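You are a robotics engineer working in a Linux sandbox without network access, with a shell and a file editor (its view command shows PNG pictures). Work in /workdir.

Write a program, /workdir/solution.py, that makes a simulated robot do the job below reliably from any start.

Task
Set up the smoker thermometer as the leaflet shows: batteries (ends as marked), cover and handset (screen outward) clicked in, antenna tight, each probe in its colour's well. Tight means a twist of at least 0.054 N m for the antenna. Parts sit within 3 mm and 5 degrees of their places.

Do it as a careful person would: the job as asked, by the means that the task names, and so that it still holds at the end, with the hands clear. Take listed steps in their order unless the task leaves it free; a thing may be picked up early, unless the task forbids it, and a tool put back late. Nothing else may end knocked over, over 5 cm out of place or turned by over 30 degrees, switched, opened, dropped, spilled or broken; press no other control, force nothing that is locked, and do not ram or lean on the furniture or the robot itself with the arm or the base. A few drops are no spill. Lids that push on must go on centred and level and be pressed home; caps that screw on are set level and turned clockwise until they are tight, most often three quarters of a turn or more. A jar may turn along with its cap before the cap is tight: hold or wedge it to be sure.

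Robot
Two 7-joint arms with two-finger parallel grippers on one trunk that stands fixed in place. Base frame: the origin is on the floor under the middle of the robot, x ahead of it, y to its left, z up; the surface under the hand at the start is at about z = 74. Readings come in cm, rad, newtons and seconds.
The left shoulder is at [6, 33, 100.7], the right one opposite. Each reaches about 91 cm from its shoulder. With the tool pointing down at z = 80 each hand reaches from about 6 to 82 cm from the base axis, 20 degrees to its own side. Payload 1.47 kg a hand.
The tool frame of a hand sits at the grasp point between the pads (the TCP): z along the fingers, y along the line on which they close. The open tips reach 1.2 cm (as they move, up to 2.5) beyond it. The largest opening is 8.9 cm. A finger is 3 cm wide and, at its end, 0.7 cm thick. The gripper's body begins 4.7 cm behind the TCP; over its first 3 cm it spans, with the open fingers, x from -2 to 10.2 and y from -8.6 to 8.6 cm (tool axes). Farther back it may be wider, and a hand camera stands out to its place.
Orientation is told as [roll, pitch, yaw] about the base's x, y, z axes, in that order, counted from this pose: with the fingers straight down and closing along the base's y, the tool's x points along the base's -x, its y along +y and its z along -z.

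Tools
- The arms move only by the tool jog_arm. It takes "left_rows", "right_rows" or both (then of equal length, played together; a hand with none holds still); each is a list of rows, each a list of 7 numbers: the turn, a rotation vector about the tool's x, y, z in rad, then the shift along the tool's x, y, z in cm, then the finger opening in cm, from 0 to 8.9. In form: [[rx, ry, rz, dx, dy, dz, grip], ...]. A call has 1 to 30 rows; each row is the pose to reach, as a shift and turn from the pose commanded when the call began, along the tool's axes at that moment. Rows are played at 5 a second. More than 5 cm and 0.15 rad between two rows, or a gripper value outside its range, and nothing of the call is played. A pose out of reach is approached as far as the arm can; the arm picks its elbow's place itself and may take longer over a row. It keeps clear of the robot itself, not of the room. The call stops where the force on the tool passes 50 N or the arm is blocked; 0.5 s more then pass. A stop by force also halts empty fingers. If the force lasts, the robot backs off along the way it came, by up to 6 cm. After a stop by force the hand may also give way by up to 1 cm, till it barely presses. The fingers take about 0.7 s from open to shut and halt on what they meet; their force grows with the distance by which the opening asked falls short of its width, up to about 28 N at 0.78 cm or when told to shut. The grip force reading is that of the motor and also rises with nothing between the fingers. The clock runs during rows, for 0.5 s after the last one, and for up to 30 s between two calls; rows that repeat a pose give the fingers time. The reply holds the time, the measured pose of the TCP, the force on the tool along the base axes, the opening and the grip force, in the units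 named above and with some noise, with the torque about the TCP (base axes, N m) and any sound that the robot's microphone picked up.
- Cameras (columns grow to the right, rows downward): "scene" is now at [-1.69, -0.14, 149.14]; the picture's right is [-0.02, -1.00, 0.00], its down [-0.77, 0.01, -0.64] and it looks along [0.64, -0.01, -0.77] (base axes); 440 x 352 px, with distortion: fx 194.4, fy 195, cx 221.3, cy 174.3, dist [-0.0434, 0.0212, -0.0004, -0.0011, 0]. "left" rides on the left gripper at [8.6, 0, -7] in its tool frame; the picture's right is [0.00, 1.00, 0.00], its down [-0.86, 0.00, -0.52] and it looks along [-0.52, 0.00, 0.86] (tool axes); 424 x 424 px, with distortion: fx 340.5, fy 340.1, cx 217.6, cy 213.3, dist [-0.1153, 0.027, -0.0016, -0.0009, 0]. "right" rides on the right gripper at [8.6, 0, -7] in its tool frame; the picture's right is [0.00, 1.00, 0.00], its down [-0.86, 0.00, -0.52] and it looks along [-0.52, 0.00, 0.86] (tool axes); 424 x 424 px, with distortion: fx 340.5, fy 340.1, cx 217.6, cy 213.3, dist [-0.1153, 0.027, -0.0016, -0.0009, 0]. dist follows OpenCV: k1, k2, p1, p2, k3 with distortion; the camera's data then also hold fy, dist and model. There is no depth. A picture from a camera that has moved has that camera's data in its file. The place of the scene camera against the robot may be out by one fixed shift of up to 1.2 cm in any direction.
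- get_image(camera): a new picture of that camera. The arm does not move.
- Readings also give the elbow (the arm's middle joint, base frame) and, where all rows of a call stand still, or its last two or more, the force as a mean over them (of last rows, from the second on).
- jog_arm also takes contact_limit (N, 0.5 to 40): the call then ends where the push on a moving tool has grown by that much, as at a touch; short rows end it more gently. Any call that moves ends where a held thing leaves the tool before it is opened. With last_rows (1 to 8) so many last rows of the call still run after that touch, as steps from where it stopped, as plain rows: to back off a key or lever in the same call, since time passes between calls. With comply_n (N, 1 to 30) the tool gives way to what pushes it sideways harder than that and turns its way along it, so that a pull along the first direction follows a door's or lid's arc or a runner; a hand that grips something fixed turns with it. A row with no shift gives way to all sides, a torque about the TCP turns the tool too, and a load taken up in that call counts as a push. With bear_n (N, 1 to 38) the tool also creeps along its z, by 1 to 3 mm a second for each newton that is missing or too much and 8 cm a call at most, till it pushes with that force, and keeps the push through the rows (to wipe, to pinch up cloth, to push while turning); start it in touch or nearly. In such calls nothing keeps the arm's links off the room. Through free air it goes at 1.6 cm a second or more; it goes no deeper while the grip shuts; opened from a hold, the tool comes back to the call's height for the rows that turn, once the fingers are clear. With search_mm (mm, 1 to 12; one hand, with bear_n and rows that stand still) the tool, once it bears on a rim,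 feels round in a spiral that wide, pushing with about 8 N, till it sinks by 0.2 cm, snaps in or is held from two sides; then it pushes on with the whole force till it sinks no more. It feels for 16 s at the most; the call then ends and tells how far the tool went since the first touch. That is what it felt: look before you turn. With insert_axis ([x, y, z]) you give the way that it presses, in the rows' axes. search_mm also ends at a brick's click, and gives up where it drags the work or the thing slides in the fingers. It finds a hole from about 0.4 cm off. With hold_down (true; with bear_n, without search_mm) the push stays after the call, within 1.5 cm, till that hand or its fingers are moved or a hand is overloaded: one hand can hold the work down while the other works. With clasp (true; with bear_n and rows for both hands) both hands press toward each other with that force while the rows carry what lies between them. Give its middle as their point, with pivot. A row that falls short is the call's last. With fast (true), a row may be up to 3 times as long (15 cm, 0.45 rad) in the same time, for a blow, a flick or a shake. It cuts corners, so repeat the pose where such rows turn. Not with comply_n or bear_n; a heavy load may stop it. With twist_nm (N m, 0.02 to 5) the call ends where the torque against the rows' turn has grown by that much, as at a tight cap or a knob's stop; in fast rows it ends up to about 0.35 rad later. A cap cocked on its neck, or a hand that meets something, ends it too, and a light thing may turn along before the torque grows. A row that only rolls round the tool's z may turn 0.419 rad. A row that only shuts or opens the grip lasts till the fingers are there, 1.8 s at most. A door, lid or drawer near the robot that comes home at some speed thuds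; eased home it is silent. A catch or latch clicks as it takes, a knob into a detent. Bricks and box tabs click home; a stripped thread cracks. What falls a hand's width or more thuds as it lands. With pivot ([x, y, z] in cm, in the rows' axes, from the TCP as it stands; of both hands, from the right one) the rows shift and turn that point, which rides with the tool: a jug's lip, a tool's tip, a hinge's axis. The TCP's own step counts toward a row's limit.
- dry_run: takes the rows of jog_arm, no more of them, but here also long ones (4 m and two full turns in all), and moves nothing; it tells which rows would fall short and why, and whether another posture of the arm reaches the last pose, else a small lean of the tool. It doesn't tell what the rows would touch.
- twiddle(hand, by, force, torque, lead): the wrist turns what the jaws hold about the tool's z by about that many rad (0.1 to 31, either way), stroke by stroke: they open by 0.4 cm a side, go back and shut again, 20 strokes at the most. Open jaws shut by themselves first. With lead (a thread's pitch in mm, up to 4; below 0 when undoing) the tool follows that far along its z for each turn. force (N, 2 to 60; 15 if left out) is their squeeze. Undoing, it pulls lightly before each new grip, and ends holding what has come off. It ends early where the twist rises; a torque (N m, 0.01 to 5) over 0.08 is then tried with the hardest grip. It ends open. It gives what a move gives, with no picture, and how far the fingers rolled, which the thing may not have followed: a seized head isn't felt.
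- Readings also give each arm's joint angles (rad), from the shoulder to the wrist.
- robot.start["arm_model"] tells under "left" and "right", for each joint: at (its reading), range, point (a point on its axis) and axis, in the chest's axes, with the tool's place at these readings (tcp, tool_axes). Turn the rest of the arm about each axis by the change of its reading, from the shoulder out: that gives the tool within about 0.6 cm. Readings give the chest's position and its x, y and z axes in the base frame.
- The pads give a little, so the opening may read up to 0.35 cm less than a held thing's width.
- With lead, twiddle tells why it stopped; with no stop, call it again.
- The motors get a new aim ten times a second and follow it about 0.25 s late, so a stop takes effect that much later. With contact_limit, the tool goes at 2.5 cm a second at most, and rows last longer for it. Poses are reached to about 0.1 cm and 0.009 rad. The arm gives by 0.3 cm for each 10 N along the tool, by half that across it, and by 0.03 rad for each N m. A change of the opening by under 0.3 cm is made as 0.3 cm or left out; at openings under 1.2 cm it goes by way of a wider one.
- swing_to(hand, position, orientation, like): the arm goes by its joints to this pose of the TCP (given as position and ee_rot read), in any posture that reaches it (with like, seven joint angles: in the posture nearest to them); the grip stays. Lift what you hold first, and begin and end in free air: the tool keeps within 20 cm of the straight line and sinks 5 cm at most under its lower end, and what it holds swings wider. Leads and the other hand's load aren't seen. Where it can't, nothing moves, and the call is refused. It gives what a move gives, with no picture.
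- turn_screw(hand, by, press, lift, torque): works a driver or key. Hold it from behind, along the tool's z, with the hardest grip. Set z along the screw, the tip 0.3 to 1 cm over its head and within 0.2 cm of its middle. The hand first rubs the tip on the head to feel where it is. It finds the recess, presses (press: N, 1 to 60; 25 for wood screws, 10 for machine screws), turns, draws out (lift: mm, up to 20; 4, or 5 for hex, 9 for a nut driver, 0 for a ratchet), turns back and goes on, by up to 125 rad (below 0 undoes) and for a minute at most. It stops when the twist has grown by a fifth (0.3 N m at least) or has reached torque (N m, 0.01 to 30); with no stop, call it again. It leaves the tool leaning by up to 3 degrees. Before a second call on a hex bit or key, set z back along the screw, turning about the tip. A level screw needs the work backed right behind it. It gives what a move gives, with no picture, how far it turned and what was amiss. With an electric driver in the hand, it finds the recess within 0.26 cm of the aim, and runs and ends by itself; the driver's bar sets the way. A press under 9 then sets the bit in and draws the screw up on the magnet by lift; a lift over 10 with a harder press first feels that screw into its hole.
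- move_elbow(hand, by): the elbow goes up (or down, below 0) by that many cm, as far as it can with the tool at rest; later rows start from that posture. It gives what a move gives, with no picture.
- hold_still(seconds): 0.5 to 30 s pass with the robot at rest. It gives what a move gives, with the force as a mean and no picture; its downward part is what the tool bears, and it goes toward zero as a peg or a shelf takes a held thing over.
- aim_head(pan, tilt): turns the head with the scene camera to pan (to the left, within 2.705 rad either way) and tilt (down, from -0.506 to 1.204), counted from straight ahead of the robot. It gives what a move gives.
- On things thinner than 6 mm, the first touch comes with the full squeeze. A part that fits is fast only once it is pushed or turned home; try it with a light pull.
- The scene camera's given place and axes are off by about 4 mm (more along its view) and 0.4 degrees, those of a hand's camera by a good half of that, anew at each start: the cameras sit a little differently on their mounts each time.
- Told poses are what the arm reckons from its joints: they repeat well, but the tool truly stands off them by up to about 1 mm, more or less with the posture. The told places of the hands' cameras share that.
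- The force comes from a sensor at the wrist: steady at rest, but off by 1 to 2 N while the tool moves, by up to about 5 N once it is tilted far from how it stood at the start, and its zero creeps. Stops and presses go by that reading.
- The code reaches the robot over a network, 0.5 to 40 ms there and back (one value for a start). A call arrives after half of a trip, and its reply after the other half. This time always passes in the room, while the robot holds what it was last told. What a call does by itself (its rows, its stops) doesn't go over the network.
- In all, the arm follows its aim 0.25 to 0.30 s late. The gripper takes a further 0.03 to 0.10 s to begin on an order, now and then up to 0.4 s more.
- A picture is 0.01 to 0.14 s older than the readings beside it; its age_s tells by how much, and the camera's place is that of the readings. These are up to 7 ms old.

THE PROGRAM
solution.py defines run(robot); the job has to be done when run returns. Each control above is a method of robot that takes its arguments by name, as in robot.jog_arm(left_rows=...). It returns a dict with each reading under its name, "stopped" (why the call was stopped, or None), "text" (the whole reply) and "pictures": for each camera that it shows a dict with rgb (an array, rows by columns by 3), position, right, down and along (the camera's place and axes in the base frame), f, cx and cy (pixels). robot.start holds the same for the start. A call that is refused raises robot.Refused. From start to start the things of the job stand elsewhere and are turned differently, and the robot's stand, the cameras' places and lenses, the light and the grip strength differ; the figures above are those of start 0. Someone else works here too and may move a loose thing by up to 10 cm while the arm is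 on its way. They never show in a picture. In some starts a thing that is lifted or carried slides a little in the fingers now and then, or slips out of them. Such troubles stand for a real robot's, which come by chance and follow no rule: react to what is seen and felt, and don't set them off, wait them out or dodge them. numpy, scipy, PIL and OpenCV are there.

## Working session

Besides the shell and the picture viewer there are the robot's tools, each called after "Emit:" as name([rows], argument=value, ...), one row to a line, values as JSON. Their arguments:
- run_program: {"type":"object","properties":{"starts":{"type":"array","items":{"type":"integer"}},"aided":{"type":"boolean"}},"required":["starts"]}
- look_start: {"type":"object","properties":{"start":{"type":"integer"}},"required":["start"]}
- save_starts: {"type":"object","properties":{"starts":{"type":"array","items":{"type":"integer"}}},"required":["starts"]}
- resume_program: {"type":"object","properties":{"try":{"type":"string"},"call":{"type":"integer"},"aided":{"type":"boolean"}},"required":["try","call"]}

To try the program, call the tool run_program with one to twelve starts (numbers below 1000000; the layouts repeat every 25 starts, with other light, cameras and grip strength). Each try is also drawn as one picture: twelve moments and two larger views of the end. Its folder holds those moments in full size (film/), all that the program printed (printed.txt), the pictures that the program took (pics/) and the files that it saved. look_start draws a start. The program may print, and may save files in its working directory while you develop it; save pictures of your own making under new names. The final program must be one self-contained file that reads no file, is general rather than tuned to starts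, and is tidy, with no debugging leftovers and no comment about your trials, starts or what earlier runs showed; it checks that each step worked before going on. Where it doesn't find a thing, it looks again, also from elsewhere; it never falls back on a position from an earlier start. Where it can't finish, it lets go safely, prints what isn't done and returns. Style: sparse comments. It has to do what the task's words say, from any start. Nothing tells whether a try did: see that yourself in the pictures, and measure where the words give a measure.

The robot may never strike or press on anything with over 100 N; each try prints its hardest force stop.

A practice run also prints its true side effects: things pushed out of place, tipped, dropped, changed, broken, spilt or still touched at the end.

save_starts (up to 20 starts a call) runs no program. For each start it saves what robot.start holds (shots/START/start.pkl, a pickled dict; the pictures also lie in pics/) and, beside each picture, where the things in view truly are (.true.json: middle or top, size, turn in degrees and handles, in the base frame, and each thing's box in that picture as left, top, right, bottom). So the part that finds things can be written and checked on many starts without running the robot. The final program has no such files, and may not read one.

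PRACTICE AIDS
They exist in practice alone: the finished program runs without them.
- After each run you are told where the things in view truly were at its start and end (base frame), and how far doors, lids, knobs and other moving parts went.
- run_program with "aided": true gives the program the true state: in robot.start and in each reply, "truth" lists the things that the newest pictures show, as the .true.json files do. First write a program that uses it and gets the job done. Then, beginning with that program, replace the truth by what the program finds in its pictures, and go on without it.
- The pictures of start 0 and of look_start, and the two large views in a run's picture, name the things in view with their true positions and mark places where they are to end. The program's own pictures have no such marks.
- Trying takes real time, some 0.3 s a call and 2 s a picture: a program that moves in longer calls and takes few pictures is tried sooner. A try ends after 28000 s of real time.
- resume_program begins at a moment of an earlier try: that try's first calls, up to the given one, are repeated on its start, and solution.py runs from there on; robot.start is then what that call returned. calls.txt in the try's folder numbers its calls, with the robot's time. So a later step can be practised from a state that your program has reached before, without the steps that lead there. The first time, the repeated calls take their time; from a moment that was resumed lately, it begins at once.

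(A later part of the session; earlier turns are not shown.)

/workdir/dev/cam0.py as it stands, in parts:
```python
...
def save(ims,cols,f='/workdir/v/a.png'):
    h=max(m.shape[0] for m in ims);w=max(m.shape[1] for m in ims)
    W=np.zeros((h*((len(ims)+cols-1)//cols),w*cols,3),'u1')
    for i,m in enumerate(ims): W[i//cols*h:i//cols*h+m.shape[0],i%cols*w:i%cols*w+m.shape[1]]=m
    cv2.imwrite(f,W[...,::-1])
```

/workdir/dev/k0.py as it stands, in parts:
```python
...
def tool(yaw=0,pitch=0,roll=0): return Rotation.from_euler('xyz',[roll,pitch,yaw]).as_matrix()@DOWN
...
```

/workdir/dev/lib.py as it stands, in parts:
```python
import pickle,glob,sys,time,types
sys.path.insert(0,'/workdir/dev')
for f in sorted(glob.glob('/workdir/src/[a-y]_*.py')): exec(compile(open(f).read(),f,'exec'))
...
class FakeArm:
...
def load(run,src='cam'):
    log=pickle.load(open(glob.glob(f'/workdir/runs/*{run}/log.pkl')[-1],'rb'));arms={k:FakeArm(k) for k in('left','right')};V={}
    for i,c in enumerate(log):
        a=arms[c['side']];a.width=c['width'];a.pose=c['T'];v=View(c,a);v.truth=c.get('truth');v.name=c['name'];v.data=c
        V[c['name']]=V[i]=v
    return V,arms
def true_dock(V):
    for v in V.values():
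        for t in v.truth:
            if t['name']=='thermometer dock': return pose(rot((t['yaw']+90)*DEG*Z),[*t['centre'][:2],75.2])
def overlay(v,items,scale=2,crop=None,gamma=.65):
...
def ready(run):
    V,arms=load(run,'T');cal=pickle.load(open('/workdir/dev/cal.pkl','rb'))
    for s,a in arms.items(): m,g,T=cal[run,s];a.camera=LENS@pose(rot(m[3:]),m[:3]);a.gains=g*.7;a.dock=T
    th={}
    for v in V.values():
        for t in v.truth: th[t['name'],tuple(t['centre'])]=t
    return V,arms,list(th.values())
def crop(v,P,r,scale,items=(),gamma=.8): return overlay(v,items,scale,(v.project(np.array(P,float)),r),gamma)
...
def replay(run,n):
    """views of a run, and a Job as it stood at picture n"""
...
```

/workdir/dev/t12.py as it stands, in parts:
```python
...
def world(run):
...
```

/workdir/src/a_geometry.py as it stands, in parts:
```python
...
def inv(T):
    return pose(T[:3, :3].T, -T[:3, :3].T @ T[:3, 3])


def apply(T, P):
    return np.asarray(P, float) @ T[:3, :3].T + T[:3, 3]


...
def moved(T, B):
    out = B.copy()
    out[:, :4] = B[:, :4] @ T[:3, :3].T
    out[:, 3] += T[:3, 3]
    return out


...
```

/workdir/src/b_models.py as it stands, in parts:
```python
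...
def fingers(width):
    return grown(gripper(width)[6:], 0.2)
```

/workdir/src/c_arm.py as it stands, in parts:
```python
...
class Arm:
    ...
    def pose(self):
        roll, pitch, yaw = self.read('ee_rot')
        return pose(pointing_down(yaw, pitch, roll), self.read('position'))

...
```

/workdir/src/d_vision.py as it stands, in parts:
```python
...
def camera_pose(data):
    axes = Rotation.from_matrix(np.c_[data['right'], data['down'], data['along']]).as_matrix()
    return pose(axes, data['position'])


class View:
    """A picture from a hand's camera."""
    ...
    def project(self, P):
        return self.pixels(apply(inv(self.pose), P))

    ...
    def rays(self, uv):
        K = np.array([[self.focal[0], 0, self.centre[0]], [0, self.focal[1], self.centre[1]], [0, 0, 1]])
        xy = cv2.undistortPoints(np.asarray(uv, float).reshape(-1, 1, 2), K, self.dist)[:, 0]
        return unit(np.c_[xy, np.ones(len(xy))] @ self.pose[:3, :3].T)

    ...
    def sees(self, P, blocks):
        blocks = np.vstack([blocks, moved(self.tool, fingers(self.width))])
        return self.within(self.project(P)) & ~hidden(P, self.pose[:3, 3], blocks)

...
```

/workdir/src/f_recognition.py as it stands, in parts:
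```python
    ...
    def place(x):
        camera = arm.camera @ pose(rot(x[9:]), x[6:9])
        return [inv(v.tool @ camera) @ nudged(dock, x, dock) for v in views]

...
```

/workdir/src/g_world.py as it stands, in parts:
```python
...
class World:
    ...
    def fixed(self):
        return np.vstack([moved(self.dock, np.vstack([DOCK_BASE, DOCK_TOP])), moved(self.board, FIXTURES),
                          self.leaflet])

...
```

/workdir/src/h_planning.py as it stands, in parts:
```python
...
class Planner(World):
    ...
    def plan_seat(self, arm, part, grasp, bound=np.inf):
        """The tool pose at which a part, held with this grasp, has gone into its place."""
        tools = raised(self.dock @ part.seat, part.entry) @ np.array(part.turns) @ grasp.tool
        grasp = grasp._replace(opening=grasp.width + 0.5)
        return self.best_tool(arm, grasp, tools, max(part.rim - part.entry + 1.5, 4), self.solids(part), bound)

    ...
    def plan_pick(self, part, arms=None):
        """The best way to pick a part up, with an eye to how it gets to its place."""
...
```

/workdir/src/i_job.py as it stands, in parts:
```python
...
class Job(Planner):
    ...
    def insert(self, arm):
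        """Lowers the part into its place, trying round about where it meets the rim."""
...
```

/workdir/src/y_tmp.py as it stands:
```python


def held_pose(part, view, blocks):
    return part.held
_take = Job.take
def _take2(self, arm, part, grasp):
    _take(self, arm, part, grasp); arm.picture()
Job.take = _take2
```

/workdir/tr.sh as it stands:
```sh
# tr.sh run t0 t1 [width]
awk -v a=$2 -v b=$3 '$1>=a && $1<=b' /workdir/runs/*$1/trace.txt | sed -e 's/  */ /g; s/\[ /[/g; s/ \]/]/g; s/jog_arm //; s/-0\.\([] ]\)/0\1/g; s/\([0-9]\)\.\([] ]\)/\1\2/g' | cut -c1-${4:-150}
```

Emit:
run_program(starts=[0,2,3,5,7,8,10,13], aided=true)

```text
start 0: the program ran to its end; ended at 494 s after 281 calls; force stops 0; side effects: none; picture: runs/027_start0/film.png
truly, at the start (base frame, cm): red probe middle [63.7, -21.0, 81.6], turned -90.0 degrees; yellow probe middle [63.7, -29.0, 81.6], turned -90.0 degrees; green probe middle [63.7, -17.0, 81.6], turned -90.0 degrees; blue probe middle [63.7, -25.0, 81.6], turned -90.0 degrees; battery middle [40.5, 23.8, 74.7], turned -90.0 degrees; battery middle [46.3, 14.4, 75.6], turned -172.0 degrees; battery middle [68.5, 24.1, 75.9], turned 41.0 degrees; battery cover middle [56.9, 28.0, 76.3], turned 148.0 degrees; antenna middle [67.7, 17.0, 79.1], turned -90.0 degrees; handset middle [55.6, -34.1, 75.7], turned 15.0 degrees; thermometer dock middle [59.2, -0.5, 80.4], turned -90.0 degrees; cream prep board middle [59.2, -0.5, 79.2], turned -90.0 degrees
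truly, at the end (base frame, cm): red probe middle [63.5, -1.7, 82.9], turned -89.0 degrees; yellow probe middle [63.7, -29.0, 81.6], turned -90.0 degrees; green probe middle [63.7, -17.0, 81.6], turned -90.0 degrees; blue probe middle [63.7, -25.0, 81.6], turned -90.0 degrees; battery cover middle [59.1, 4.2, 78.4], turned -89.0 degrees; antenna middle [63.1, 9.5, 81.9], turned -100.0 degrees; handset middle [55.6, -34.2, 75.6], turned 15.0 degrees
the battery slipped; trying again
Stopped: the red probe is nowhere to be seen. Not done: red probe, yellow probe, green probe, blue probe, handset.
t 494 cpu 25 pics 71 calls 209

start 2: the program ran to its end; ended at 324 s after 225 calls; force stops 0; side effects: none; picture: runs/027_start2/film.png
truly, at the start (base frame, cm): battery middle [51.1, 4.6, 75.5], turned -3.0 degrees; battery middle [55.5, 15.0, 75.9], turned -105.0 degrees; battery middle [75.4, 14.1, 75.9], turned 82.0 degrees; battery cover middle [66.2, 16.0, 76.3], turned -90.0 degrees; antenna middle [72.7, 7.0, 79.1], turned -90.0 degrees; handset middle [62.5, -36.5, 76.1], turned -71.0 degrees; thermometer dock middle [64.2, -10.5, 80.4], turned -90.0 degrees
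truly, at the end (base frame, cm): battery cover middle [64.1, -6.0, 78.4], turned -89.0 degrees; antenna middle [68.0, -0.6, 82.3], turned -89.0 degrees; handset middle [62.5, -36.5, 76.1], turned -71.0 degrees
no steady plan for the battery; trying again
there is no room over the part; trying again
there is no room over the part; trying again
there is no room over the part; trying again
there is no room over the part; trying again
there is no room over the part; trying again
there is no room over the part; trying again
there is no room over the part; trying again
there is no room over the part; trying again
Stopped: there is no room over the part. Not done: antenna, red probe, yellow probe, green probe, blue probe, handset.
t 324 cpu 28 pics 56 calls 168

start 3: the program ran to its end; ended at 493 s after 286 calls; force stops 1, the hardest at 50 N; side effects: none; picture: runs/027_start3/film.png
truly, at the start (base frame, cm): red probe middle [68.7, -16.0, 81.6], turned -90.0 degrees; yellow probe middle [68.7, -24.0, 81.6], turned -90.0 degrees; green probe middle [68.7, -12.0, 81.6], turned -90.0 degrees; blue probe middle [68.7, -20.0, 81.6], turned -90.0 degrees; battery middle [59.0, 28.4, 75.9], turned -143.0 degrees; battery middle [52.8, 29.6, 75.9], turned 28.0 degrees; battery middle [74.9, 13.0, 75.9], turned -158.0 degrees; battery cover middle [71.2, 30.1, 76.3], turned -166.0 degrees; antenna middle [72.7, 22.0, 79.1], turned -90.0 degrees; handset middle [54.2, -25.0, 76.1], turned -116.0 degrees; thermometer dock middle [64.2, 4.5, 80.4], turned -90.0 degrees; cream prep board middle [64.2, 4.5, 79.2], turned -90.0 degrees
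truly, at the end (base frame, cm): red probe middle [68.4, 3.4, 82.9], turned -128.0 degrees; yellow probe middle [68.7, -24.0, 81.6], turned -90.0 degrees; green probe middle [68.7, -12.0, 81.6], turned -90.0 degrees; blue probe middle [68.7, -20.0, 81.6], turned -90.0 degrees; battery cover middle [64.0, 9.2, 78.4], turned -89.0 degrees; antenna middle [67.9, 14.5, 81.9], turned -103.0 degrees; handset middle [54.2, -25.0, 76.1], turned -116.0 degrees
the fingers met something on the way to the battery; trying again
Stopped: the red probe is nowhere to be seen. Not done: red probe, yellow probe, green probe, blue probe, handset.
t 493 cpu 24 pics 67 calls 219

start 5: the program ran to its end; ended at 523 s after 303 calls; force stops 1, the hardest at 52 N; side effects: none; picture: runs/027_start5/film.png
truly, at the start (base frame, cm): battery middle [62.2, 11.2, 76.3], turned 92.0 degrees; battery middle [52.7, 15.5, 75.9], turned 93.0 degrees; battery middle [74.3, 6.6, 75.9], turned 35.0 degrees; battery cover middle [75.0, 25.3, 75.7], turned -173.0 degrees; antenna middle [72.7, 12.0, 79.1], turned -90.0 degrees; handset middle [63.1, -27.1, 76.1], turned 6.0 degrees
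truly, at the end (base frame, cm): red probe middle [68.4, -6.9, 82.9], turned -119.0 degrees; yellow probe middle [68.7, -34.0, 81.6], turned -90.0 degrees; green probe middle [68.7, -22.0, 81.6], turned -90.0 degrees; blue probe middle [68.7, -30.0, 81.6], turned -90.0 degrees; battery cover middle [64.2, -1.0, 78.4], turned -90.0 degrees; antenna middle [68.1, 4.3, 81.9], turned -90.0 degrees; handset middle [63.1, -27.1, 76.1], turned 6.0 degrees
Stopped: the red probe is nowhere to be seen. Not done: red probe, yellow probe, green probe, blue probe, handset.
t 523 cpu 28 pics 64 calls 235

start 7: the program ran to its end; ended at 652 s after 412 calls; force stops 0; side effects: none; picture: runs/027_start7/film.png
truly, at the start (base frame, cm): red probe middle [68.7, -21.0, 81.6], turned -90.0 degrees; yellow probe middle [68.7, -29.0, 81.6], turned -90.0 degrees; green probe middle [68.7, -17.0, 81.6], turned -90.0 degrees; blue probe middle [68.7, -25.0, 81.6], turned -90.0 degrees; battery middle [52.4, 23.5, 75.9], turned -17.0 degrees; battery middle [62.1, 17.0, 76.3], turned 90.0 degrees; battery middle [65.2, 18.2, 75.9], turned 102.0 degrees; battery cover middle [65.0, 29.2, 75.8], turned -6.0 degrees; antenna middle [72.7, 17.0, 79.1], turned -90.0 degrees; handset middle [55.9, -27.7, 76.1], turned -107.0 degrees
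truly, at the end (base frame, cm): red probe middle [68.3, -1.5, 82.9], turned -138.0 degrees; yellow probe middle [68.3, -4.5, 82.9], turned -115.0 degrees; green probe middle [68.7, -17.0, 81.6], turned -90.0 degrees; blue probe middle [68.7, -25.0, 81.6], turned -90.0 degrees; battery cover middle [63.8, 4.2, 78.4], turned -88.0 degrees; antenna middle [67.6, 9.6, 81.9], turned -103.0 degrees; handset middle [55.9, -27.7, 76.1], turned -107.0 degrees
no steady plan for the battery; trying again
the cover would not go in; trying again
Stopped: the yellow probe is nowhere to be seen. Not done: yellow probe, green probe, blue probe, handset.
t 652 cpu 39 pics 79 calls 333

start 8: the program ran to its end; ended at 519 s after 283 calls; force stops 0; side effects: none; picture: runs/027_start8/film.png
truly, at the start (base frame, cm): red probe middle [63.7, -26.0, 81.6], turned -90.0 degrees; yellow probe middle [63.7, -34.0, 81.6], turned -90.0 degrees; green probe middle [63.7, -22.0, 81.6], turned -90.0 degrees; blue probe middle [63.7, -30.0, 81.6], turned -90.0 degrees; battery middle [70.6, 21.5, 75.9], turned 154.0 degrees; battery middle [57.1, 12.0, 76.3], turned 90.0 degrees; battery middle [62.1, 12.0, 76.3], turned -90.0 degrees; battery cover middle [58.2, 22.4, 76.3], turned 83.0 degrees; antenna middle [67.7, 12.0, 79.1], turned -90.0 degrees; handset middle [46.0, -32.2, 75.8], turned 102.0 degrees; thermometer dock middle [59.2, -5.5, 80.4], turned -90.0 degrees; cream prep board middle [59.2, -5.5, 79.2], turned -90.0 degrees
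truly, at the end (base frame, cm): red probe middle [63.5, -6.9, 82.9], turned -89.0 degrees; yellow probe middle [63.7, -34.0, 81.6], turned -90.0 degrees; green probe middle [63.7, -22.0, 81.6], turned -90.0 degrees; blue probe middle [63.7, -30.0, 81.6], turned -90.0 degrees; battery cover middle [59.1, -1.0, 78.4], turned -90.0 degrees; antenna middle [63.1, 4.3, 81.9], turned -89.0 degrees; handset middle [45.9, -32.2, 75.8], turned 101.0 degrees
the fingers missed the battery; trying again
Stopped: the red probe is nowhere to be seen. Not done: red probe, yellow probe, green probe, blue probe, handset.
t 519 cpu 28 pics 71 calls 212

start 10: the program ran to its end; ended at 613 s after 393 calls; force stops 0; side effects: none; picture: runs/027_start10/film.png
truly, at the start (base frame, cm): red probe middle [63.7, -26.0, 81.6], turned -90.0 degrees; yellow probe middle [63.7, -34.0, 81.6], turned -90.0 degrees; green probe middle [63.7, -22.0, 81.6], turned -90.0 degrees; blue probe middle [63.7, -30.0, 81.6], turned -90.0 degrees; battery middle [62.0, 21.5, 75.9], turned 107.0 degrees; battery middle [68.6, 24.1, 75.9], turned 164.0 degrees; battery middle [68.2, 18.8, 75.9], turned -14.0 degrees; battery cover middle [49.0, 21.0, 75.8], turned -94.0 degrees; antenna middle [67.7, 12.0, 79.1], turned -90.0 degrees; handset middle [48.8, -21.5, 76.1], turned 143.0 degrees; thermometer dock middle [59.2, -5.5, 80.4], turned -90.0 degrees
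truly, at the end (base frame, cm): red probe middle [63.5, -6.7, 82.9], turned -89.0 degrees; yellow probe middle [63.7, -34.0, 81.6], turned -90.0 degrees; green probe middle [63.7, -22.0, 81.6], turned -90.0 degrees; blue probe middle [63.7, -30.0, 81.6], turned -90.0 degrees; battery cover middle [59.1, -0.9, 78.4], turned 90.0 degrees; antenna middle [63.0, 4.5, 81.9], turned -89.0 degrees; handset middle [48.8, -21.5, 76.1], turned 143.0 degrees
the cover would not go in; trying again
Stopped: the red probe is nowhere to be seen. Not done: red probe, yellow probe, green probe, blue probe, handset.
t 614 cpu 25 pics 74 calls 319

start 13: the program ran to its end; ended at 525 s after 297 calls; force stops 0; side effects: none; picture: runs/027_start13/film.png
truly, at the start (base frame, cm): red probe middle [63.7, -16.0, 81.6], turned -90.0 degrees; yellow probe middle [63.7, -24.0, 81.6], turned -90.0 degrees; green probe middle [63.7, -12.0, 81.6], turned -90.0 degrees; blue probe middle [63.7, -20.0, 81.6], turned -90.0 degrees; battery middle [49.8, 23.1, 75.9], turned -18.0 degrees; battery middle [70.0, 40.6, 74.7], turned -2.0 degrees; battery cover middle [52.2, 31.8, 76.3], turned 105.0 degrees; antenna middle [67.7, 22.0, 79.1], turned -90.0 degrees; handset middle [55.0, -20.3, 79.1], turned -147.0 degrees; thermometer dock middle [59.2, 4.5, 80.4], turned -90.0 degrees; cream prep board middle [59.2, 4.5, 79.2], turned -90.0 degrees
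truly, at the end (base frame, cm): red probe middle [63.4, 3.2, 82.9], turned -119.0 degrees; yellow probe middle [63.7, -24.0, 81.6], turned -90.0 degrees; green probe middle [63.7, -12.0, 81.6], turned -90.0 degrees; blue probe middle [63.7, -20.0, 81.6], turned -90.0 degrees; battery cover middle [59.0, 9.1, 78.4], turned 91.0 degrees; antenna middle [63.0, 14.4, 81.9], turned -89.0 degrees; handset middle [55.0, -20.3, 79.1], turned -147.0 degrees
Stopped: the red probe is nowhere to be seen. Not done: red probe, yellow probe, green probe, blue probe, handset.
t 525 cpu 33 pics 68 calls 229
```

```bash
cd /workdir && cat > dev/hd.py <<'E'
import sys;sys.path.insert(0,'/workdir/dev')
from lib import *
MID={'battery':0,'cover':.3,'antenna':3.9,'handset':0}
for f in sorted(glob.glob(f'/workdir/runs/{sys.argv[1]}*/log.pkl')):
    L=pickle.load(open(f,'rb'));out=[];last=None
    for n,c in enumerate(L):
        for k,(nm,pl,held,side) in enumerate(c['parts']):
            if side==c['side']:
                P=c['T']@held;mid=apply(P,MID.get(nm,6.05)*Z)
                ts=[t for t in c['truth'] or [] if t['name']==('battery cover' if nm=='cover' else nm) and np.linalg.norm(t['centre']-mid)<2]
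                if k!=last: out.append('\n  '+nm[:4]);last=k
                if ts: e=(np.array(ts[0]['centre'])-mid)@c['T'][:3,:3];out.append(' %d(%.0f %.0f %.0f)'%(n,*(e*100)))
                else: out.append(' %d?'%n)
    print(f.split('/')[-2],''.join(out).replace('\n','|'))
E
python dev/hd.py 027; grep -h -B3 -A1 -E 'passed|50 N|blocked' runs/027*/trace.txt | cut -c1-260
```

```text
027_start0 |  batt 25(4 4 -6) 26(-3 -0 -3)|  batt 28(3 0 4) 29(4 6 1)|  batt 31(-20 -1 17) 36(-8 3 -4) 37(-4 -3 5)|  cove 39(-5 8 -1) 40(-8 0 0)|  ante 42(9 5 -21) 43(8 -1 -18)|  red  46(-8 -5 -2) 47(-6 -1 1)
027_start10 |  batt 22(-5 4 -7) 23(6 -9 -3)|  batt 25(-6 -1 19) 26(10 -2 11)|  batt 28(-8 -2 3) 29(-9 2 6)|  cove 31(-15 -0 -1) 32(0 14 33) 33(6 3 31) 34(6 7 32) 38(8 13 8) 39(13 7 9)|  ante 41(13 5 -3) 42(10 14 2)|  red  45(-10 1 2) 46(-14 17 8)
027_start13 |  batt 28(-2 -3 11) 29(-3 0 10)|  batt 31(2 -2 8) 32(-0 4 10)|  batt 34(-2 -2 -1) 35(1 -2 3)|  cove 37(6 1 -7) 38(7 -5 -8)|  ante 40(4 -5 10) 41(8 -1 18) 42(1 -3 11)|  red  45(-8 4 -8) 46(-1 -2 -5)
027_start2 |  batt 23(10 6 -12) 24(7 -3 -15)|  batt 31(-8 2 -1) 32(5 5 -5)|  batt 34(-9 -2 -1) 35(-3 3 -4)|  cove 37(3 -1 -3) 38(8 -3 -1)|  ante 40(10 -7 -2) 41(12 -7 -11)
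027_start3 |  batt 28(-2 -7 3) 29(-1 0 6)|  batt 31(11 -3 2) 32(3 -0 -1)|  batt 34(-8 -8 -3) 35(-3 5 1)|  cove 37(4 7 4) 38(1 3 5)|  ante 40(2 -2 -1) 41(4 -2 4)|  red  44(0 -4 -2) 45(-2 -13 6)
027_start5 |  batt 25(7 2 -12) 26(10 -6 -15)|  batt 28(1 0 7) 29(0 -2 10)|  batt 31(3 8 -1) 32(2 -2 -7)|  cove 34(-30 -5 12) 35(-30 -3 11) 36(-25 -1 12)|  ante 38(1 -5 -10) 39(9 3 -18)|  red  42(15 2 8) 43(14 -0 8)
027_start7 |  batt 24(5 -4 -1) 25(2 2 -4)|  batt 33(11 7 5) 34(2 1 6)|  batt 36(4 -6 1) 37(2 -1 4)|  cove 39(5 -5 -7) 40(5 1 22) 41(8 2 16) 42(11 2 23) 46(5 0 2) 47(3 6 8)|  ante 49(-5 -3 7) 50(-4 2 7)|  red  53(-5 0 -1) 54(-1 7 -3)|  yell 58(6 1 0) 59(-2 5 -6)
027_start8 |  batt 26(-8 1 -5) 27(-2 4 1)|  batt 29(0 2 5) 30(-4 4 0)|  batt 32(9 -2 5) 33(9 2 8)|  cove 35(1 6 2) 36(-2 -10 4)|  ante 38(-1 -8 1) 39(4 -7 4)|  red  42(-9 -2 0) 43(-18 4 3)
 488.0  !find Lost('the red probe is nowhere to be seen')
 488.0 !install Lost('the red probe is nowhere to be seen')
 488.0 >finish 
 489.2  . swing_to l   p[ 55.39  62.52 101.3 ] w8.86 F[0.5 0.2 1.9] stopped (left hand): the force on the tool passed its limit at 50 N (the readings are from after the stop); the commanded pose is now the measured one 
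 491.1  . swing_to l   p[ 31.96  44.51 111.68] w8.86 F[0.  0.1 1. ]  
--
 517.5  !find Lost('the red probe is nowhere to be seen')
 517.5 !install Lost('the red probe is nowhere to be seen')
 517.5 >finish 
 518.5  . swing_to l   p[ 55.26  52.77 100.76] w8.83 F[ 0.3 -0.6  0.6] stopped (left hand): the force on the tool passed its limit at 52 N (the readings are from after the stop); the commanded pose is now the measured one 
 521.0  . swing_to l   p[ 32.06  44.52 111.7 ] w8.83 F[-0.2  0.1  0. ]  
```

```bash
cd /workdir && sh tr.sh 027_start5 505 523 160; python - <<'E'
import sys;sys.path.insert(0,'dev')
import cv2,glob
from cam0 import save
import pickle,numpy as np
L=pickle.load(open('runs/027_start5/log.pkl','rb'))
print(L[-1]['T'].round(2))
ims=[cv2.resize(cv2.imread(f)[...,::-1],(560,424)) for f in ['shots/5/pics/000_scene.png',sorted(glob.glob('runs/027_start5/film/*'))[-2]]]
ims+=[cv2.resize(L[-1]['rgb'],(560,424)),cv2.resize(L[-2]['rgb'],(560,424))]
save(ims,2)
E
ls runs/027_start5/film | head -30
```

```text
 505.5 . swing_to r p[60.8 -31.18 100.42] w8.83 F[0.6 -0.2 -1.1] 
 505.5 picture 59 right
 508.1 . swing_to r p[50.69 -13.69 100.36] w8.83 F[0.7 -0.5 -0.9] 
 508.1 picture 60 right
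 510.3 . swing_to r p[61.38 2.81 100.34] w8.83 F[0.6 -1.3 -0.2] 
 510.3 picture 61 right
 513.2 . swing_to r p[32.05 -44.57 106.66] w8.83 F[0.5 -0.5 -0.5] 
 516.1 . swing_to l p[70.22 40.77 100.51] w8.83 F[0.2 0 0.3] 
 516.1 picture 62 left
 517.5 . swing_to l p[56.82 53.85 100.33] w8.83 F[15.2 -6.4 -1] 
 517.5 picture 63 left
 517.5 !find Lost('the red probe is nowhere to be seen')
 517.5 !install Lost('the red probe is nowhere to be seen')
 517.5 >finish 
 518.5 . swing_to l p[55.26 52.77 100.76] w8.83 F[0.3 -0.6 0.6] stopped (left hand): the force on the tool passed its limit at 52 N (the readings are from after
 521.0 . swing_to l p[32.06 44.52 111.7] w8.83 F[-0.2 0.1 0] 
 522.1 . swing_to l p[32.04 44.54 106.71] w8.83 F[-0.2 0.2 0] 
 523.0 . r 2 p[32.01 -44.55 106.7] w8.83 F[0.6 -0.5 -0.3] 
[[-4.5000e-01  8.9000e-01  1.1000e-01  5.6820e+01]
 [ 8.6000e-01  4.6000e-01 -2.3000e-01  5.3850e+01]
 [-2.6000e-01 -1.0000e-02 -9.7000e-01  1.0033e+02]
 [ 0.0000e+00  0.0000e+00  0.0000e+00  1.0000e+00]]
00_0s.png
01_31s.png
02_53s.png
03_71s.png
04_99s.png
05_128s.png
06_160s.png
07_200s.png
08_249s.png
09_292s.png
10_430s.png
11_523s.png
```

View /workdir/v/a.png

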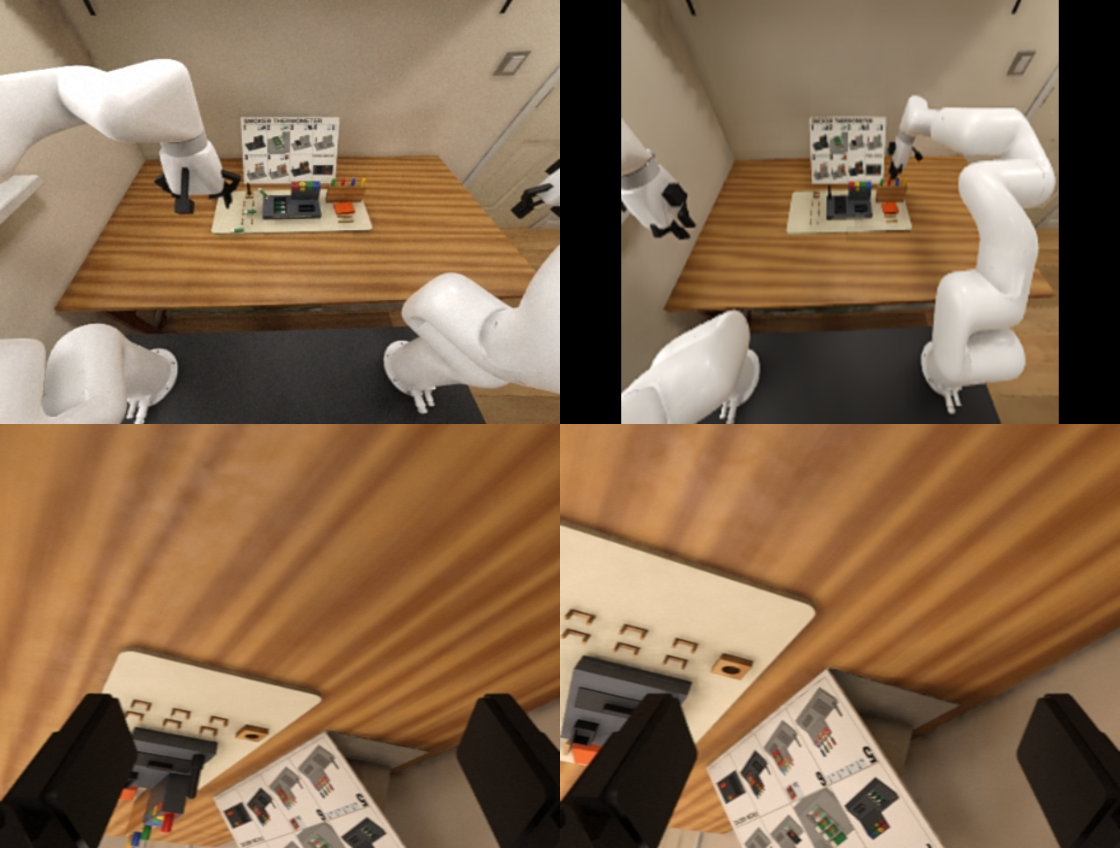

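```bash
cd /workdir && python - <<'E'
import sys;sys.path.insert(0,'dev')
from lib import *
import json
ims=[]
for s in (2,5,3,0,19,13):
    d=pickle.load(open(f'shots/{s}/start.pkl','rb'));p=d['pictures']['scene']
    V,arms,th=ready('%d'%(100+s));D=true_dock(V)
    a=FakeArm('x');a.pose=np.eye(4);a.camera=camera_pose(p);v=View(p,a)
    m=cv2.resize(np.asarray(p['rgb']),None,fx=1.4,fy=1.4).copy()
    def line(a,b,c):
        P=apply(D,np.linspace(a,b,30));Q=apply(inv(v.pose),P);P=P[(Q[:,2]>5)&(abs(Q[:,:2]/Q[:,2:])<1.29).all(1)]
        if len(P)>1: cv2.polylines(m,[((v.project(P)+.5)*1.4).astype(np.int32)],False,c,1)
    for y in(-70,70): line((-40,y,-1.2),(40,y,-1.2),(0,255,0))
    for x in(-35,35): line((x,-70,-1.2),(x,70,-1.2),(0,255,255))
    print(s,D[:2,3],d['left_position'],d['right_position'],d['left_elbow']);ims.append(m)
save(ims,2)
E
```

```text
Traceback (most recent call last):
  File "<stdin>", line 7, in <module>
  File "/workdir/dev/lib.py", line 32, in ready
    for s,a in arms.items(): m,g,T=cal[run,s];a.camera=LENS@pose(rot(m[3:]),m[:3]);a.gains=g*.7;a.dock=T
                                   ~~~^^^^^^^
KeyError: ('102', 'left')
```

View /workdir/v/a.png

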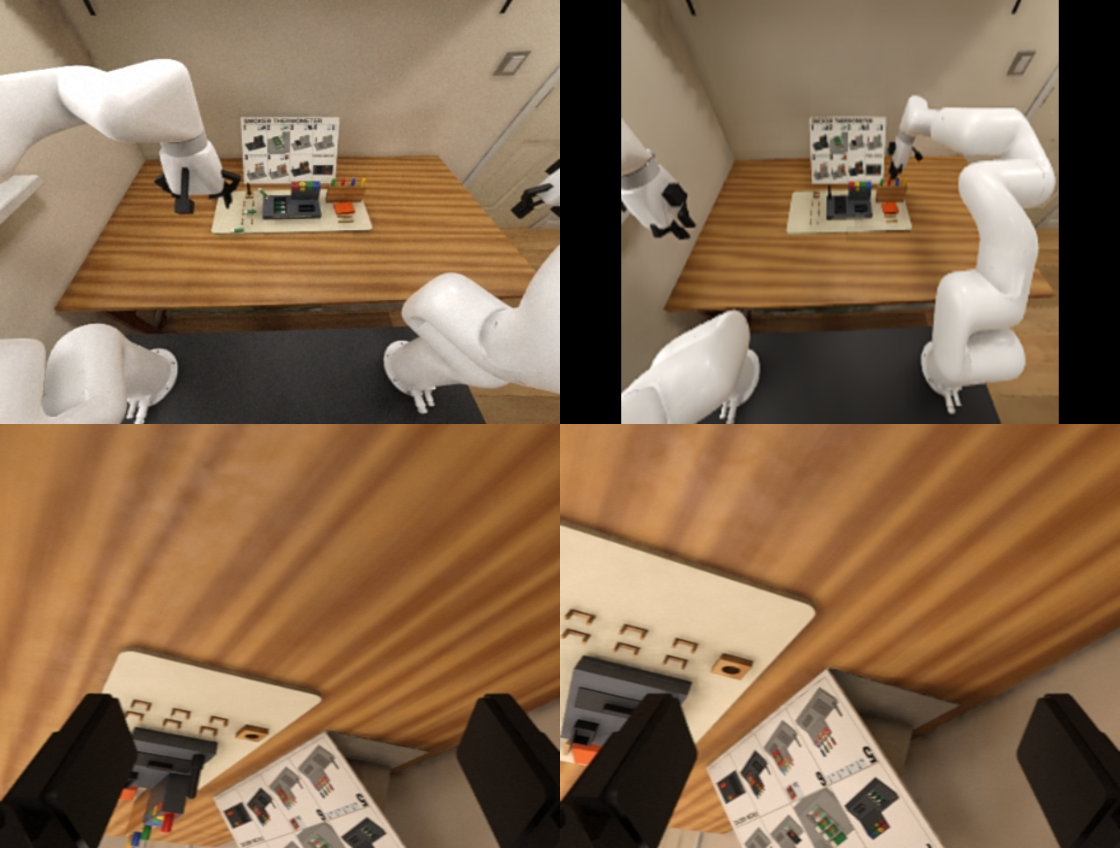

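```bash
cd /workdir && rm -f v/a.png && python - <<'E'
import sys;sys.path.insert(0,'dev')
from lib import *
import json
ims=[]
for s in (2,5,3,19):
    d=pickle.load(open(f'shots/{s}/start.pkl','rb'));p=d['pictures']['scene']
    V,arms=load('start%d'%(100+s));D=true_dock(V)
    a=FakeArm('x');a.pose=np.eye(4);a.camera=camera_pose(p);v=View(p,a)
    m=cv2.resize(np.asarray(p['rgb']),None,fx=1.4,fy=1.4).copy()
    def line(a,b,c):
        P=apply(D,np.linspace(a,b,30));Q=apply(inv(v.pose),P);P=P[(Q[:,2]>5)&(abs(Q[:,:2]/Q[:,2:])<1.29).all(1)]
        if len(P)>1: cv2.polylines(m,[((v.project(P)+.5)*1.4).astype(np.int32)],False,c,1)
    for y in(-70,70): line((-40,y,-1.2),(40,y,-1.2),(0,255,0))
    for x in(-35,35): line((x,-70,-1.2),(x,70,-1.2),(0,255,255))
    print(s,D[:2,3],d['left_position'],d['right_position'],d['left_elbow']);ims.append(m)
save(ims,2)
E
```

```text
2 [ 64.2 -10.5] [43.61, 15.55, 101.63] [32.11, -63.38, 102.52] [5.79, 34.8, 130.41]
5 [64.2 -5.5] [35.77, 16.05, 110.22] [33.59, -62.05, 106.67] [3.0, 42.7, 128.69]
3 [64.2  4.5] [40.7, 21.97, 104.16] [37.75, -57.42, 109.89] [5.02, 45.41, 127.8]
19 [64.2 -0.5] [44.25, 13.68, 101.58] [35.09, -60.55, 106.05] [7.28, 34.7, 130.4]
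```

View /workdir/v/a.png

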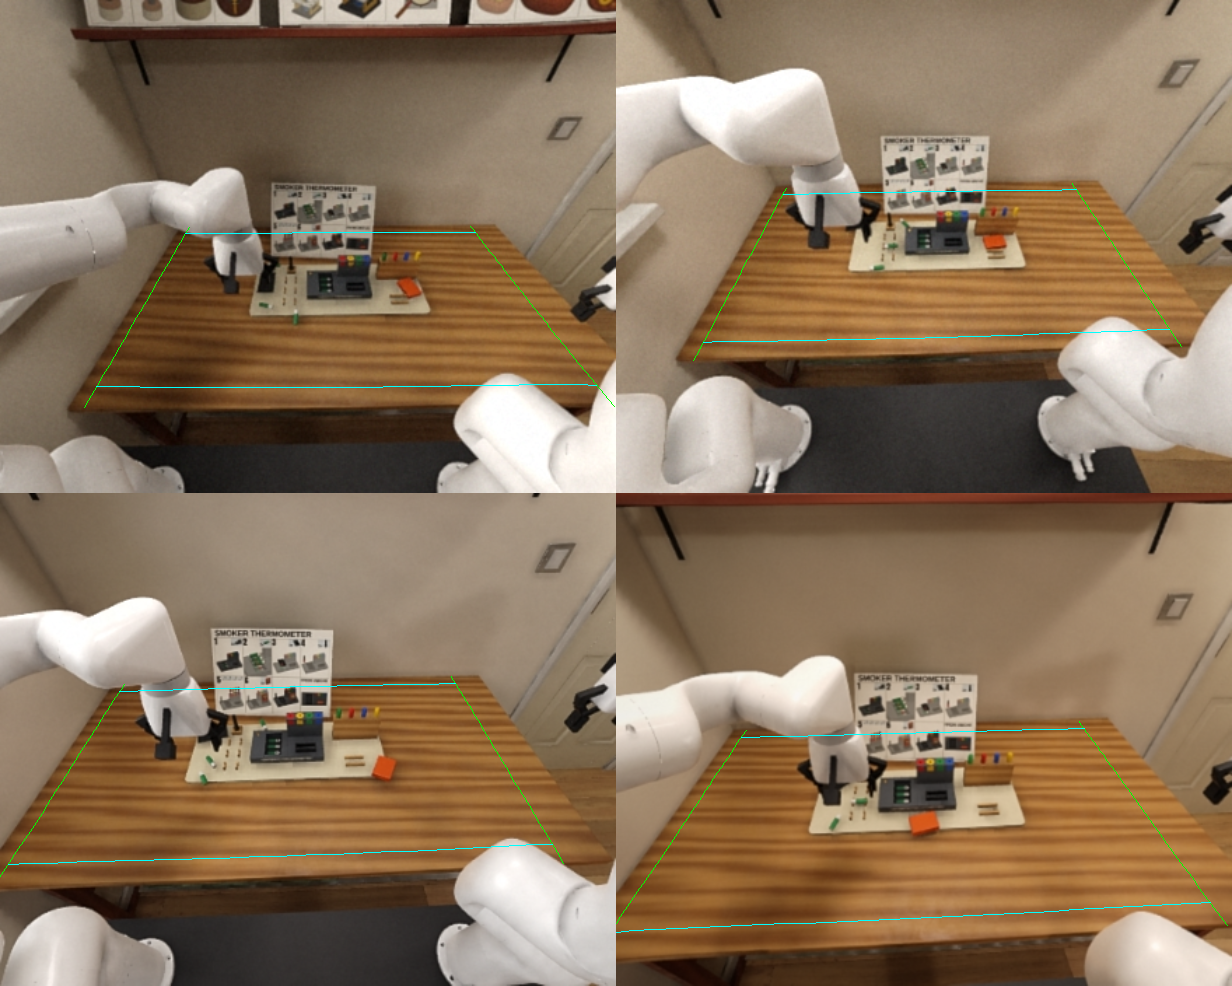

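```bash
cd /workdir && python - <<'E'
import sys;sys.path.insert(0,'dev')
from lib import *
def view(s):
    d=pickle.load(open(f'shots/{s}/start.pkl','rb'));p=d['pictures']['scene']
    V,arms=load('start%d'%(100+s));D=true_dock(V)
    a=FakeArm('x');a.pose=np.eye(4);a.camera=camera_pose(p);return View(p,a),D[:3,3]
v,D=view(5)
for name,uv in (('sill corner',(45,205)),('sill wall',(12,270))):
    r=v.rays(np.array(uv)/1.4)[0];e=v.pose[:3,3]
    print(name,[(e+r*((D[1]+y-e[1])/r[1])-[D[0],D[1],0]).round(0) for y in (63,67,70,73)])
v,D=view(2)
for name,uv in (('bracket foot',(147,83)),('shelf front',(300,35)),('shelf left end',(75,35))):
    r=v.rays(np.array(uv)/1.4)[0];e=v.pose[:3,3]
    print(name,[(e+r*((D[0]+x-e[0])/r[0])-[D[0],D[1],0]).round(0) for x in (15,20,30,41)])
E
```

```text
sill corner [array([-20.,  63., 112.]), array([-16.,  67., 110.]), array([-14.,  70., 108.]), array([-12.,  73., 106.])]
sill wall [array([-34.,  63., 108.]), array([-32.,  67., 105.]), array([-30.,  70., 103.]), array([-29.,  73., 101.])]
bracket foot [array([ 15.,  53., 139.]), array([ 20.,  56., 138.]), array([ 30.,  61., 137.]), array([ 41.,  67., 135.])]
shelf front [array([ 15.,  13., 149.]), array([ 20.,  13., 149.]), array([ 30.,  13., 149.]), array([ 41.,  13., 148.])]
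shelf left end [array([ 15.,  66., 149.]), array([ 20.,  70., 149.]), array([ 30.,  77., 148.]), array([ 41.,  85., 148.])]
```

```bash
cd /workdir && cat > dev/hv.py <<'E'
"""held pictures, cropped: hv.py cols run:n,n ..."""
import sys;sys.path.insert(0,'/workdir/dev')
from lib import *
ims=[]
for a in sys.argv[2:]:
    run,_,ns=a.partition(':')
    for n in map(int,ns.split(',')):
        V,J=replay(run,n);v=V[n];items=[(p.body,v.tool@held,moved(v.tool,fingers(v.width))) for p,(nm,pl,held,side) in zip(J.parts,v.data['parts']) if side==v.data['side']]
        m=overlay(v,items,2,None,.6)[260:760,320:560].copy();cv2.putText(m,run[9:]+' %d'%n,(3,14),0,.55,(0,255,255),1);ims.append(m)
save(ims,int(sys.argv[1]))
E
rm -f v/a.png; python dev/hv.py 6 027_start3:28,29,32,35 027_start8:27,30 027_start3:41,45 027_start8:39,43 027_start7:50,59
```

```text
(no output)
```

View /workdir/v/a.png

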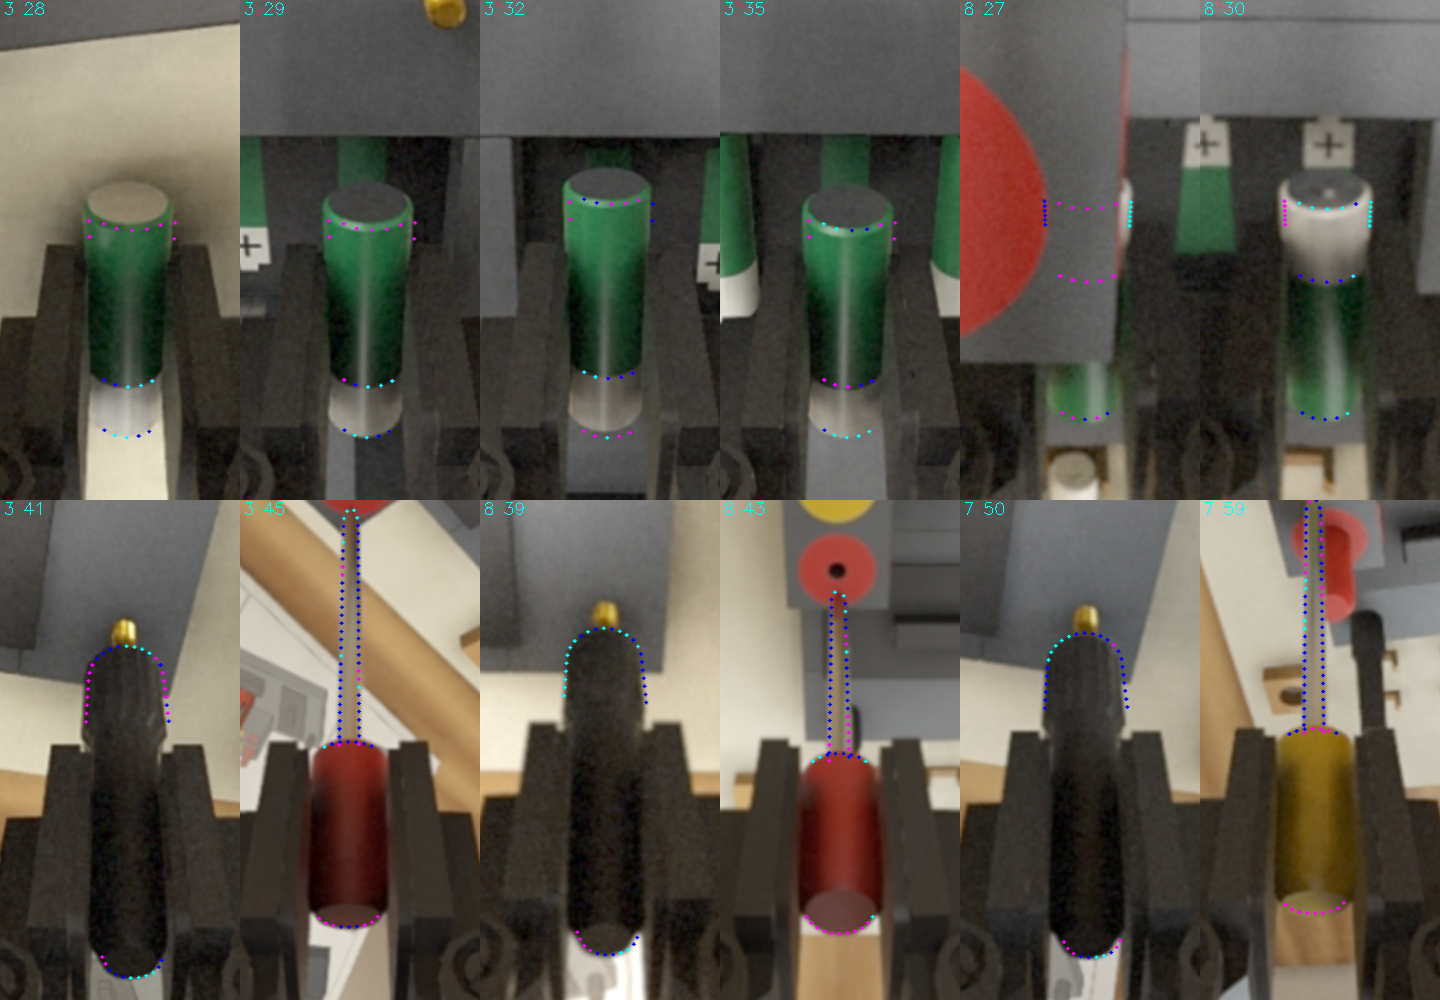

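```bash
cd /workdir && f(){ grep -m1 -B$3 "$2" runs/027_start$1/trace.txt | sed -e 's/  */ /g; s/\[ /[/g; s/ \]/]/g; s/jog_arm //' | grep -v -E 'picture|>confirm|>hover' | cut -c1-140; echo; }; f 2 'no steady' 22; f 2 'no room' 22; f 3 'met something' 13;  f 8 'missed' 16
```

```text
 113.2 <plan_pick Choice(5.6 left T([74.95 13.41 78.12] x[0.12 0.98 0.13] z[0.19 0.1 -0.98]) open 2.0) 
 114.8 . swing_to r p[66.73 -5.91 89.28] w0.00 F[0.2 -0.1 0.4] 
 117.1 . swing_to r p[31.99 -44.55 106.75] w0.00 F[0.2 -0.1 -0.4] 
 118.5 . l 1 p[31.97 44.55 106.73] w2.96 F[0. 0.1 0.1] 
 121.2 . swing_to l p[73.8 12.8 83.93] w2.96 F[0. -0.1 0.3] 
 121.2 <confirm None T([75.46 14.08 75.86] x[0. 0.01 -1.] z[0.14 0.99 0.01])
 121.2 <plan_pick Choice(10.5 left T([75.51 14.42 78.28] x[-0.13 -0.95 0.3] z[-0.04 -0.29 -0.95]) open 2.9) 
 127.8 . swing_to l p[74.8 16.43 83.95] w2.96 F[0.2 -0.2 -0.2] 
 127.8 <confirm None T([75.43 14.08 75.91] x[-0. -0.01 -1.] z[0.15 0.99 -0.01])
 127.8 <plan_pick Choice(4.4 left T([74.99 13.82 78.14] x[0.13 0.98 0.12] z[0.19 0.1 -0.98]) open 2.0) 
 133.3 . swing_to l p[73.91 13.27 83.98] w2.96 F[0.4 0.6 0.3] 
 133.3 <confirm None T([75.48 14.13 75.77] x[0. 0.01 -1.] z[0.15 0.99 0.01])
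 133.3 <plan_pick Choice(19.7 left T([75.31 12.98 78.26] x[0.13 0.86 -0.49] z[-0.07 -0.49 -0.87]) open 2.9) 
 133.3 !pick Trouble('no steady plan for the battery')

 277.5 <held_pose T([0.64 0. 7.06] x[0.99 0. -0.14] z[-0.14 -0. -0.99]) was T([0.64 0. 7.06] x[0.99 0. -0.14] z[-0.14 -0. -0.99])
 277.5 <line_up T([67.74 -0.62 85.54] x[-0.99 -0.01 -0.14] z[0.14 -0. -0.99]) 
 279.5 . l 3 p[67.74 -0.62 86.45] w1.33 F[0.3 0.1 0.] 
 280.5 . l 2 p[67.76 -0.62 86.45] w1.33 F[0. -0.1 0.] 
 282.5 . l 7 2.5 p[67.79 -0.58 85.43] w1.33 F[0.9 -0.3 1.] stopped in row 7 (left hand): the force on the tool changed by as much as was ask
 282.5 <height 0.39 
 282.5 <height 0.39 
 282.5 <insert True 
 282.5 <height 0.39 
 282.5 <bring left 
 282.5 >press left 5 0.50
 283.7 . l 3 p[67.78 -0.58 85.43] w1.33 F[0.9 0.3 3.9] 
 284.9 . l 3 p[67.77 -0.58 85.43] w1.33 F[3.2 -1.3 4.] 
 286.1 . l 3 p[67.79 -0.58 85.43] w1.33 F[-1.4 1.9 7.4] 
 287.0 . l 2 p[67.8 -0.58 85.43] w1.33 F[0.6 0. 1.] 
 287.0 <press False 
 287.0 >let_go left 1.00
 288.0 . l 1 p[67.79 -0.58 85.42] w2.26 F[0.1 -0.1 0.4] 
 289.4 . l 4 p[67.13 -0.56 89.9] w2.26 F[-0.1 -0.4 -0.4] 
 289.4 >screw antenna
 290.6 . r 1 p[32. -44.56 106.74] w3.00 F[0.2 -0.2 -0.3] 
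 290.6 !hover Trouble('there is no room over the part')

 70.0 <plan_pick Choice(3.2 left T([58.89 28.37 78.] x[0.79 0.61 0.02] z[0.02 0.01 -1.]) open 2.9) 
 74.2 . l 1 p[48.51 36.04 91.76] w2.95 F[0.1 -0.1 0.6] 
 76.1 . swing_to l p[58.84 28.3 84.02] w2.95 F[-0.7 -0.1 0.] 
 76.1 <confirm None T([58.92 28.42 75.89] x[0.03 0.02 -1.] z[-0.8 -0.6 -0.03])
 76.1 <plan_pick Choice(2.8 left T([58.86 28.38 77.96] x[0.8 0.6 0.03] z[0.03 0.02 -1.]) open 2.9) 
 78.5 . l 1 p[58.83 28.32 83.98] w2.95 F[-0.4 0.1 0.2] 
 79.8 . l 4 p[58.72 28.23 81.95] w2.95 F[0.4 0.1 0.5] 
 81.8 . l 7 3 p[58.9 28.37 79.17] w2.95 F[-0.1 -0.3 0.1] 
 83.2 . l 7 3 p[58.89 28.31 78.86] w2.95 F[-0.3 -0.2 1.4] stopped in row 5 (left hand): the force on the tool changed by as much as was aske
 84.6 . l 4 p[58.71 28.39 83.33] w2.95 F[-0.2 0. 0.5] 
 84.6 !pick Trouble('the fingers met something on the way to the battery')

 84.9 <plan_pick Choice(4.9 left T([57.1 11.94 78.42] x[-0. -1. -0.05] z[0. 0.05 -1.]) open 2.9) 
 89.5 . l 1 p[54.31 29.09 91.42] w2.95 F[0.2 -0.2 -0.3] 
 93.7 . swing_to l p[57.15 11.6 84.47] w2.95 F[0.2 -0.6 0.4] 
 93.7 <confirm None T([57.12 11.98 76.37] x[0. -0.01 -1.] z[-0.01 1. -0.01])
 93.7 <plan_pick Choice(4.2 left T([57.12 12.01 78.45] x[0.01 -1. 0.01] z[0. -0.01 -1.]) open 2.9) 
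 95.9 . l 1 p[57.13 11.6 84.46] w2.95 F[0.2 -0.3 0.1] 
 97.3 . l 4 p[57.11 12.02 82.44] w2.95 F[0.1 -0.1 0.1] 
 99.2 . l 7 3 p[57.17 12.07 79.58] w2.95 F[0.1 -0.2 0.1] 
 101.0 . l 6 3 p[57.16 11.95 78.53] w2.95 F[0.5 -0.3 0.2] 
 101.0 >take left battery grasp
 102.0 . l 1 p[57.13 11.95 78.54] w2.33 F[-1.2 0.1 0.7] 
 103.0 . l 1 p[57.13 11.95 78.55] w2.92 F[0.3 0. 0.2] 
 104.3 . l 4 p[57.05 12. 83.04] w2.92 F[0.5 0.2 0.1] 
 104.3 !take Trouble('the fingers missed the battery')
```

```bash
cd /workdir && rm src/y_tmp.py && sed -i 's/\[a-y\]_/[a-x]_/' dev/lib.py && cat > /tmp/q.py <<'E'
import sys;sys.path.insert(0,'/workdir/dev')
from lib import *
from t12 import world
ims=[]
for s,k in((101,2),(119,2),(115,9),(104,None),(106,None),(115,None)):
    run='start%d'%s;J=world(run);V,_,th=ready(run)
    if k is None: k=[i for i in range(3) if (lambda c:c.arm and not J.plan_seat(c.arm,J.parts[i],c.grasp).arm)(J.plan_pick(J.parts[i]))][0]
    p=J.parts[k];L=inv(J.dock)@p.place;print(s,J.dock[:2,3],p.name,L[:3,3],L[:3,2],'leaf',apply(inv(J.dock),J.leaflet[1,3]))
    vs=[v for n,v in V.items() if isinstance(n,int) and v.sees(p.place[None,:3,3]+.8*Z,J.fixed()).all()]
    v=min(vs,key=lambda v:np.linalg.norm(v.pose[:3,3]-p.place[:3,3])+.05*np.linalg.norm(v.project(p.place[:3,3])-212))
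    ims.append(crop(v,p.place[:3,3],130,1.5))
save(ims,3)
E
rm -f v/a.png; python /tmp/q.py
```

```text
Traceback (most recent call last):
  File "/tmp/q.py", line 6, in <module>
    run='start%d'%s;J=world(run);V,_,th=ready(run)
                      ~~~~~^^^^^
  File "/workdir/dev/t12.py", line 5, in world
    V,arms,th=ready(run);r=Rb();r.start=pickle.load(open('/workdir/shots/%d/start.pkl'%(int(run[-3:])%25),'rb'));J=Job(r);J.dock=J.board=true_dock(V)
              ~~~~~^^^^^
  File "/workdir/dev/lib.py", line 32, in ready
    for s,a in arms.items(): m,g,T=cal[run,s];a.camera=LENS@pose(rot(m[3:]),m[:3]);a.gains=g*.7;a.dock=T
                                   ~~~^^^^^^^
KeyError: ('start101', 'left')
```

View /workdir/v/a.png

```text
The path /workdir/v/a.png does not exist. Please provide a valid path.
```

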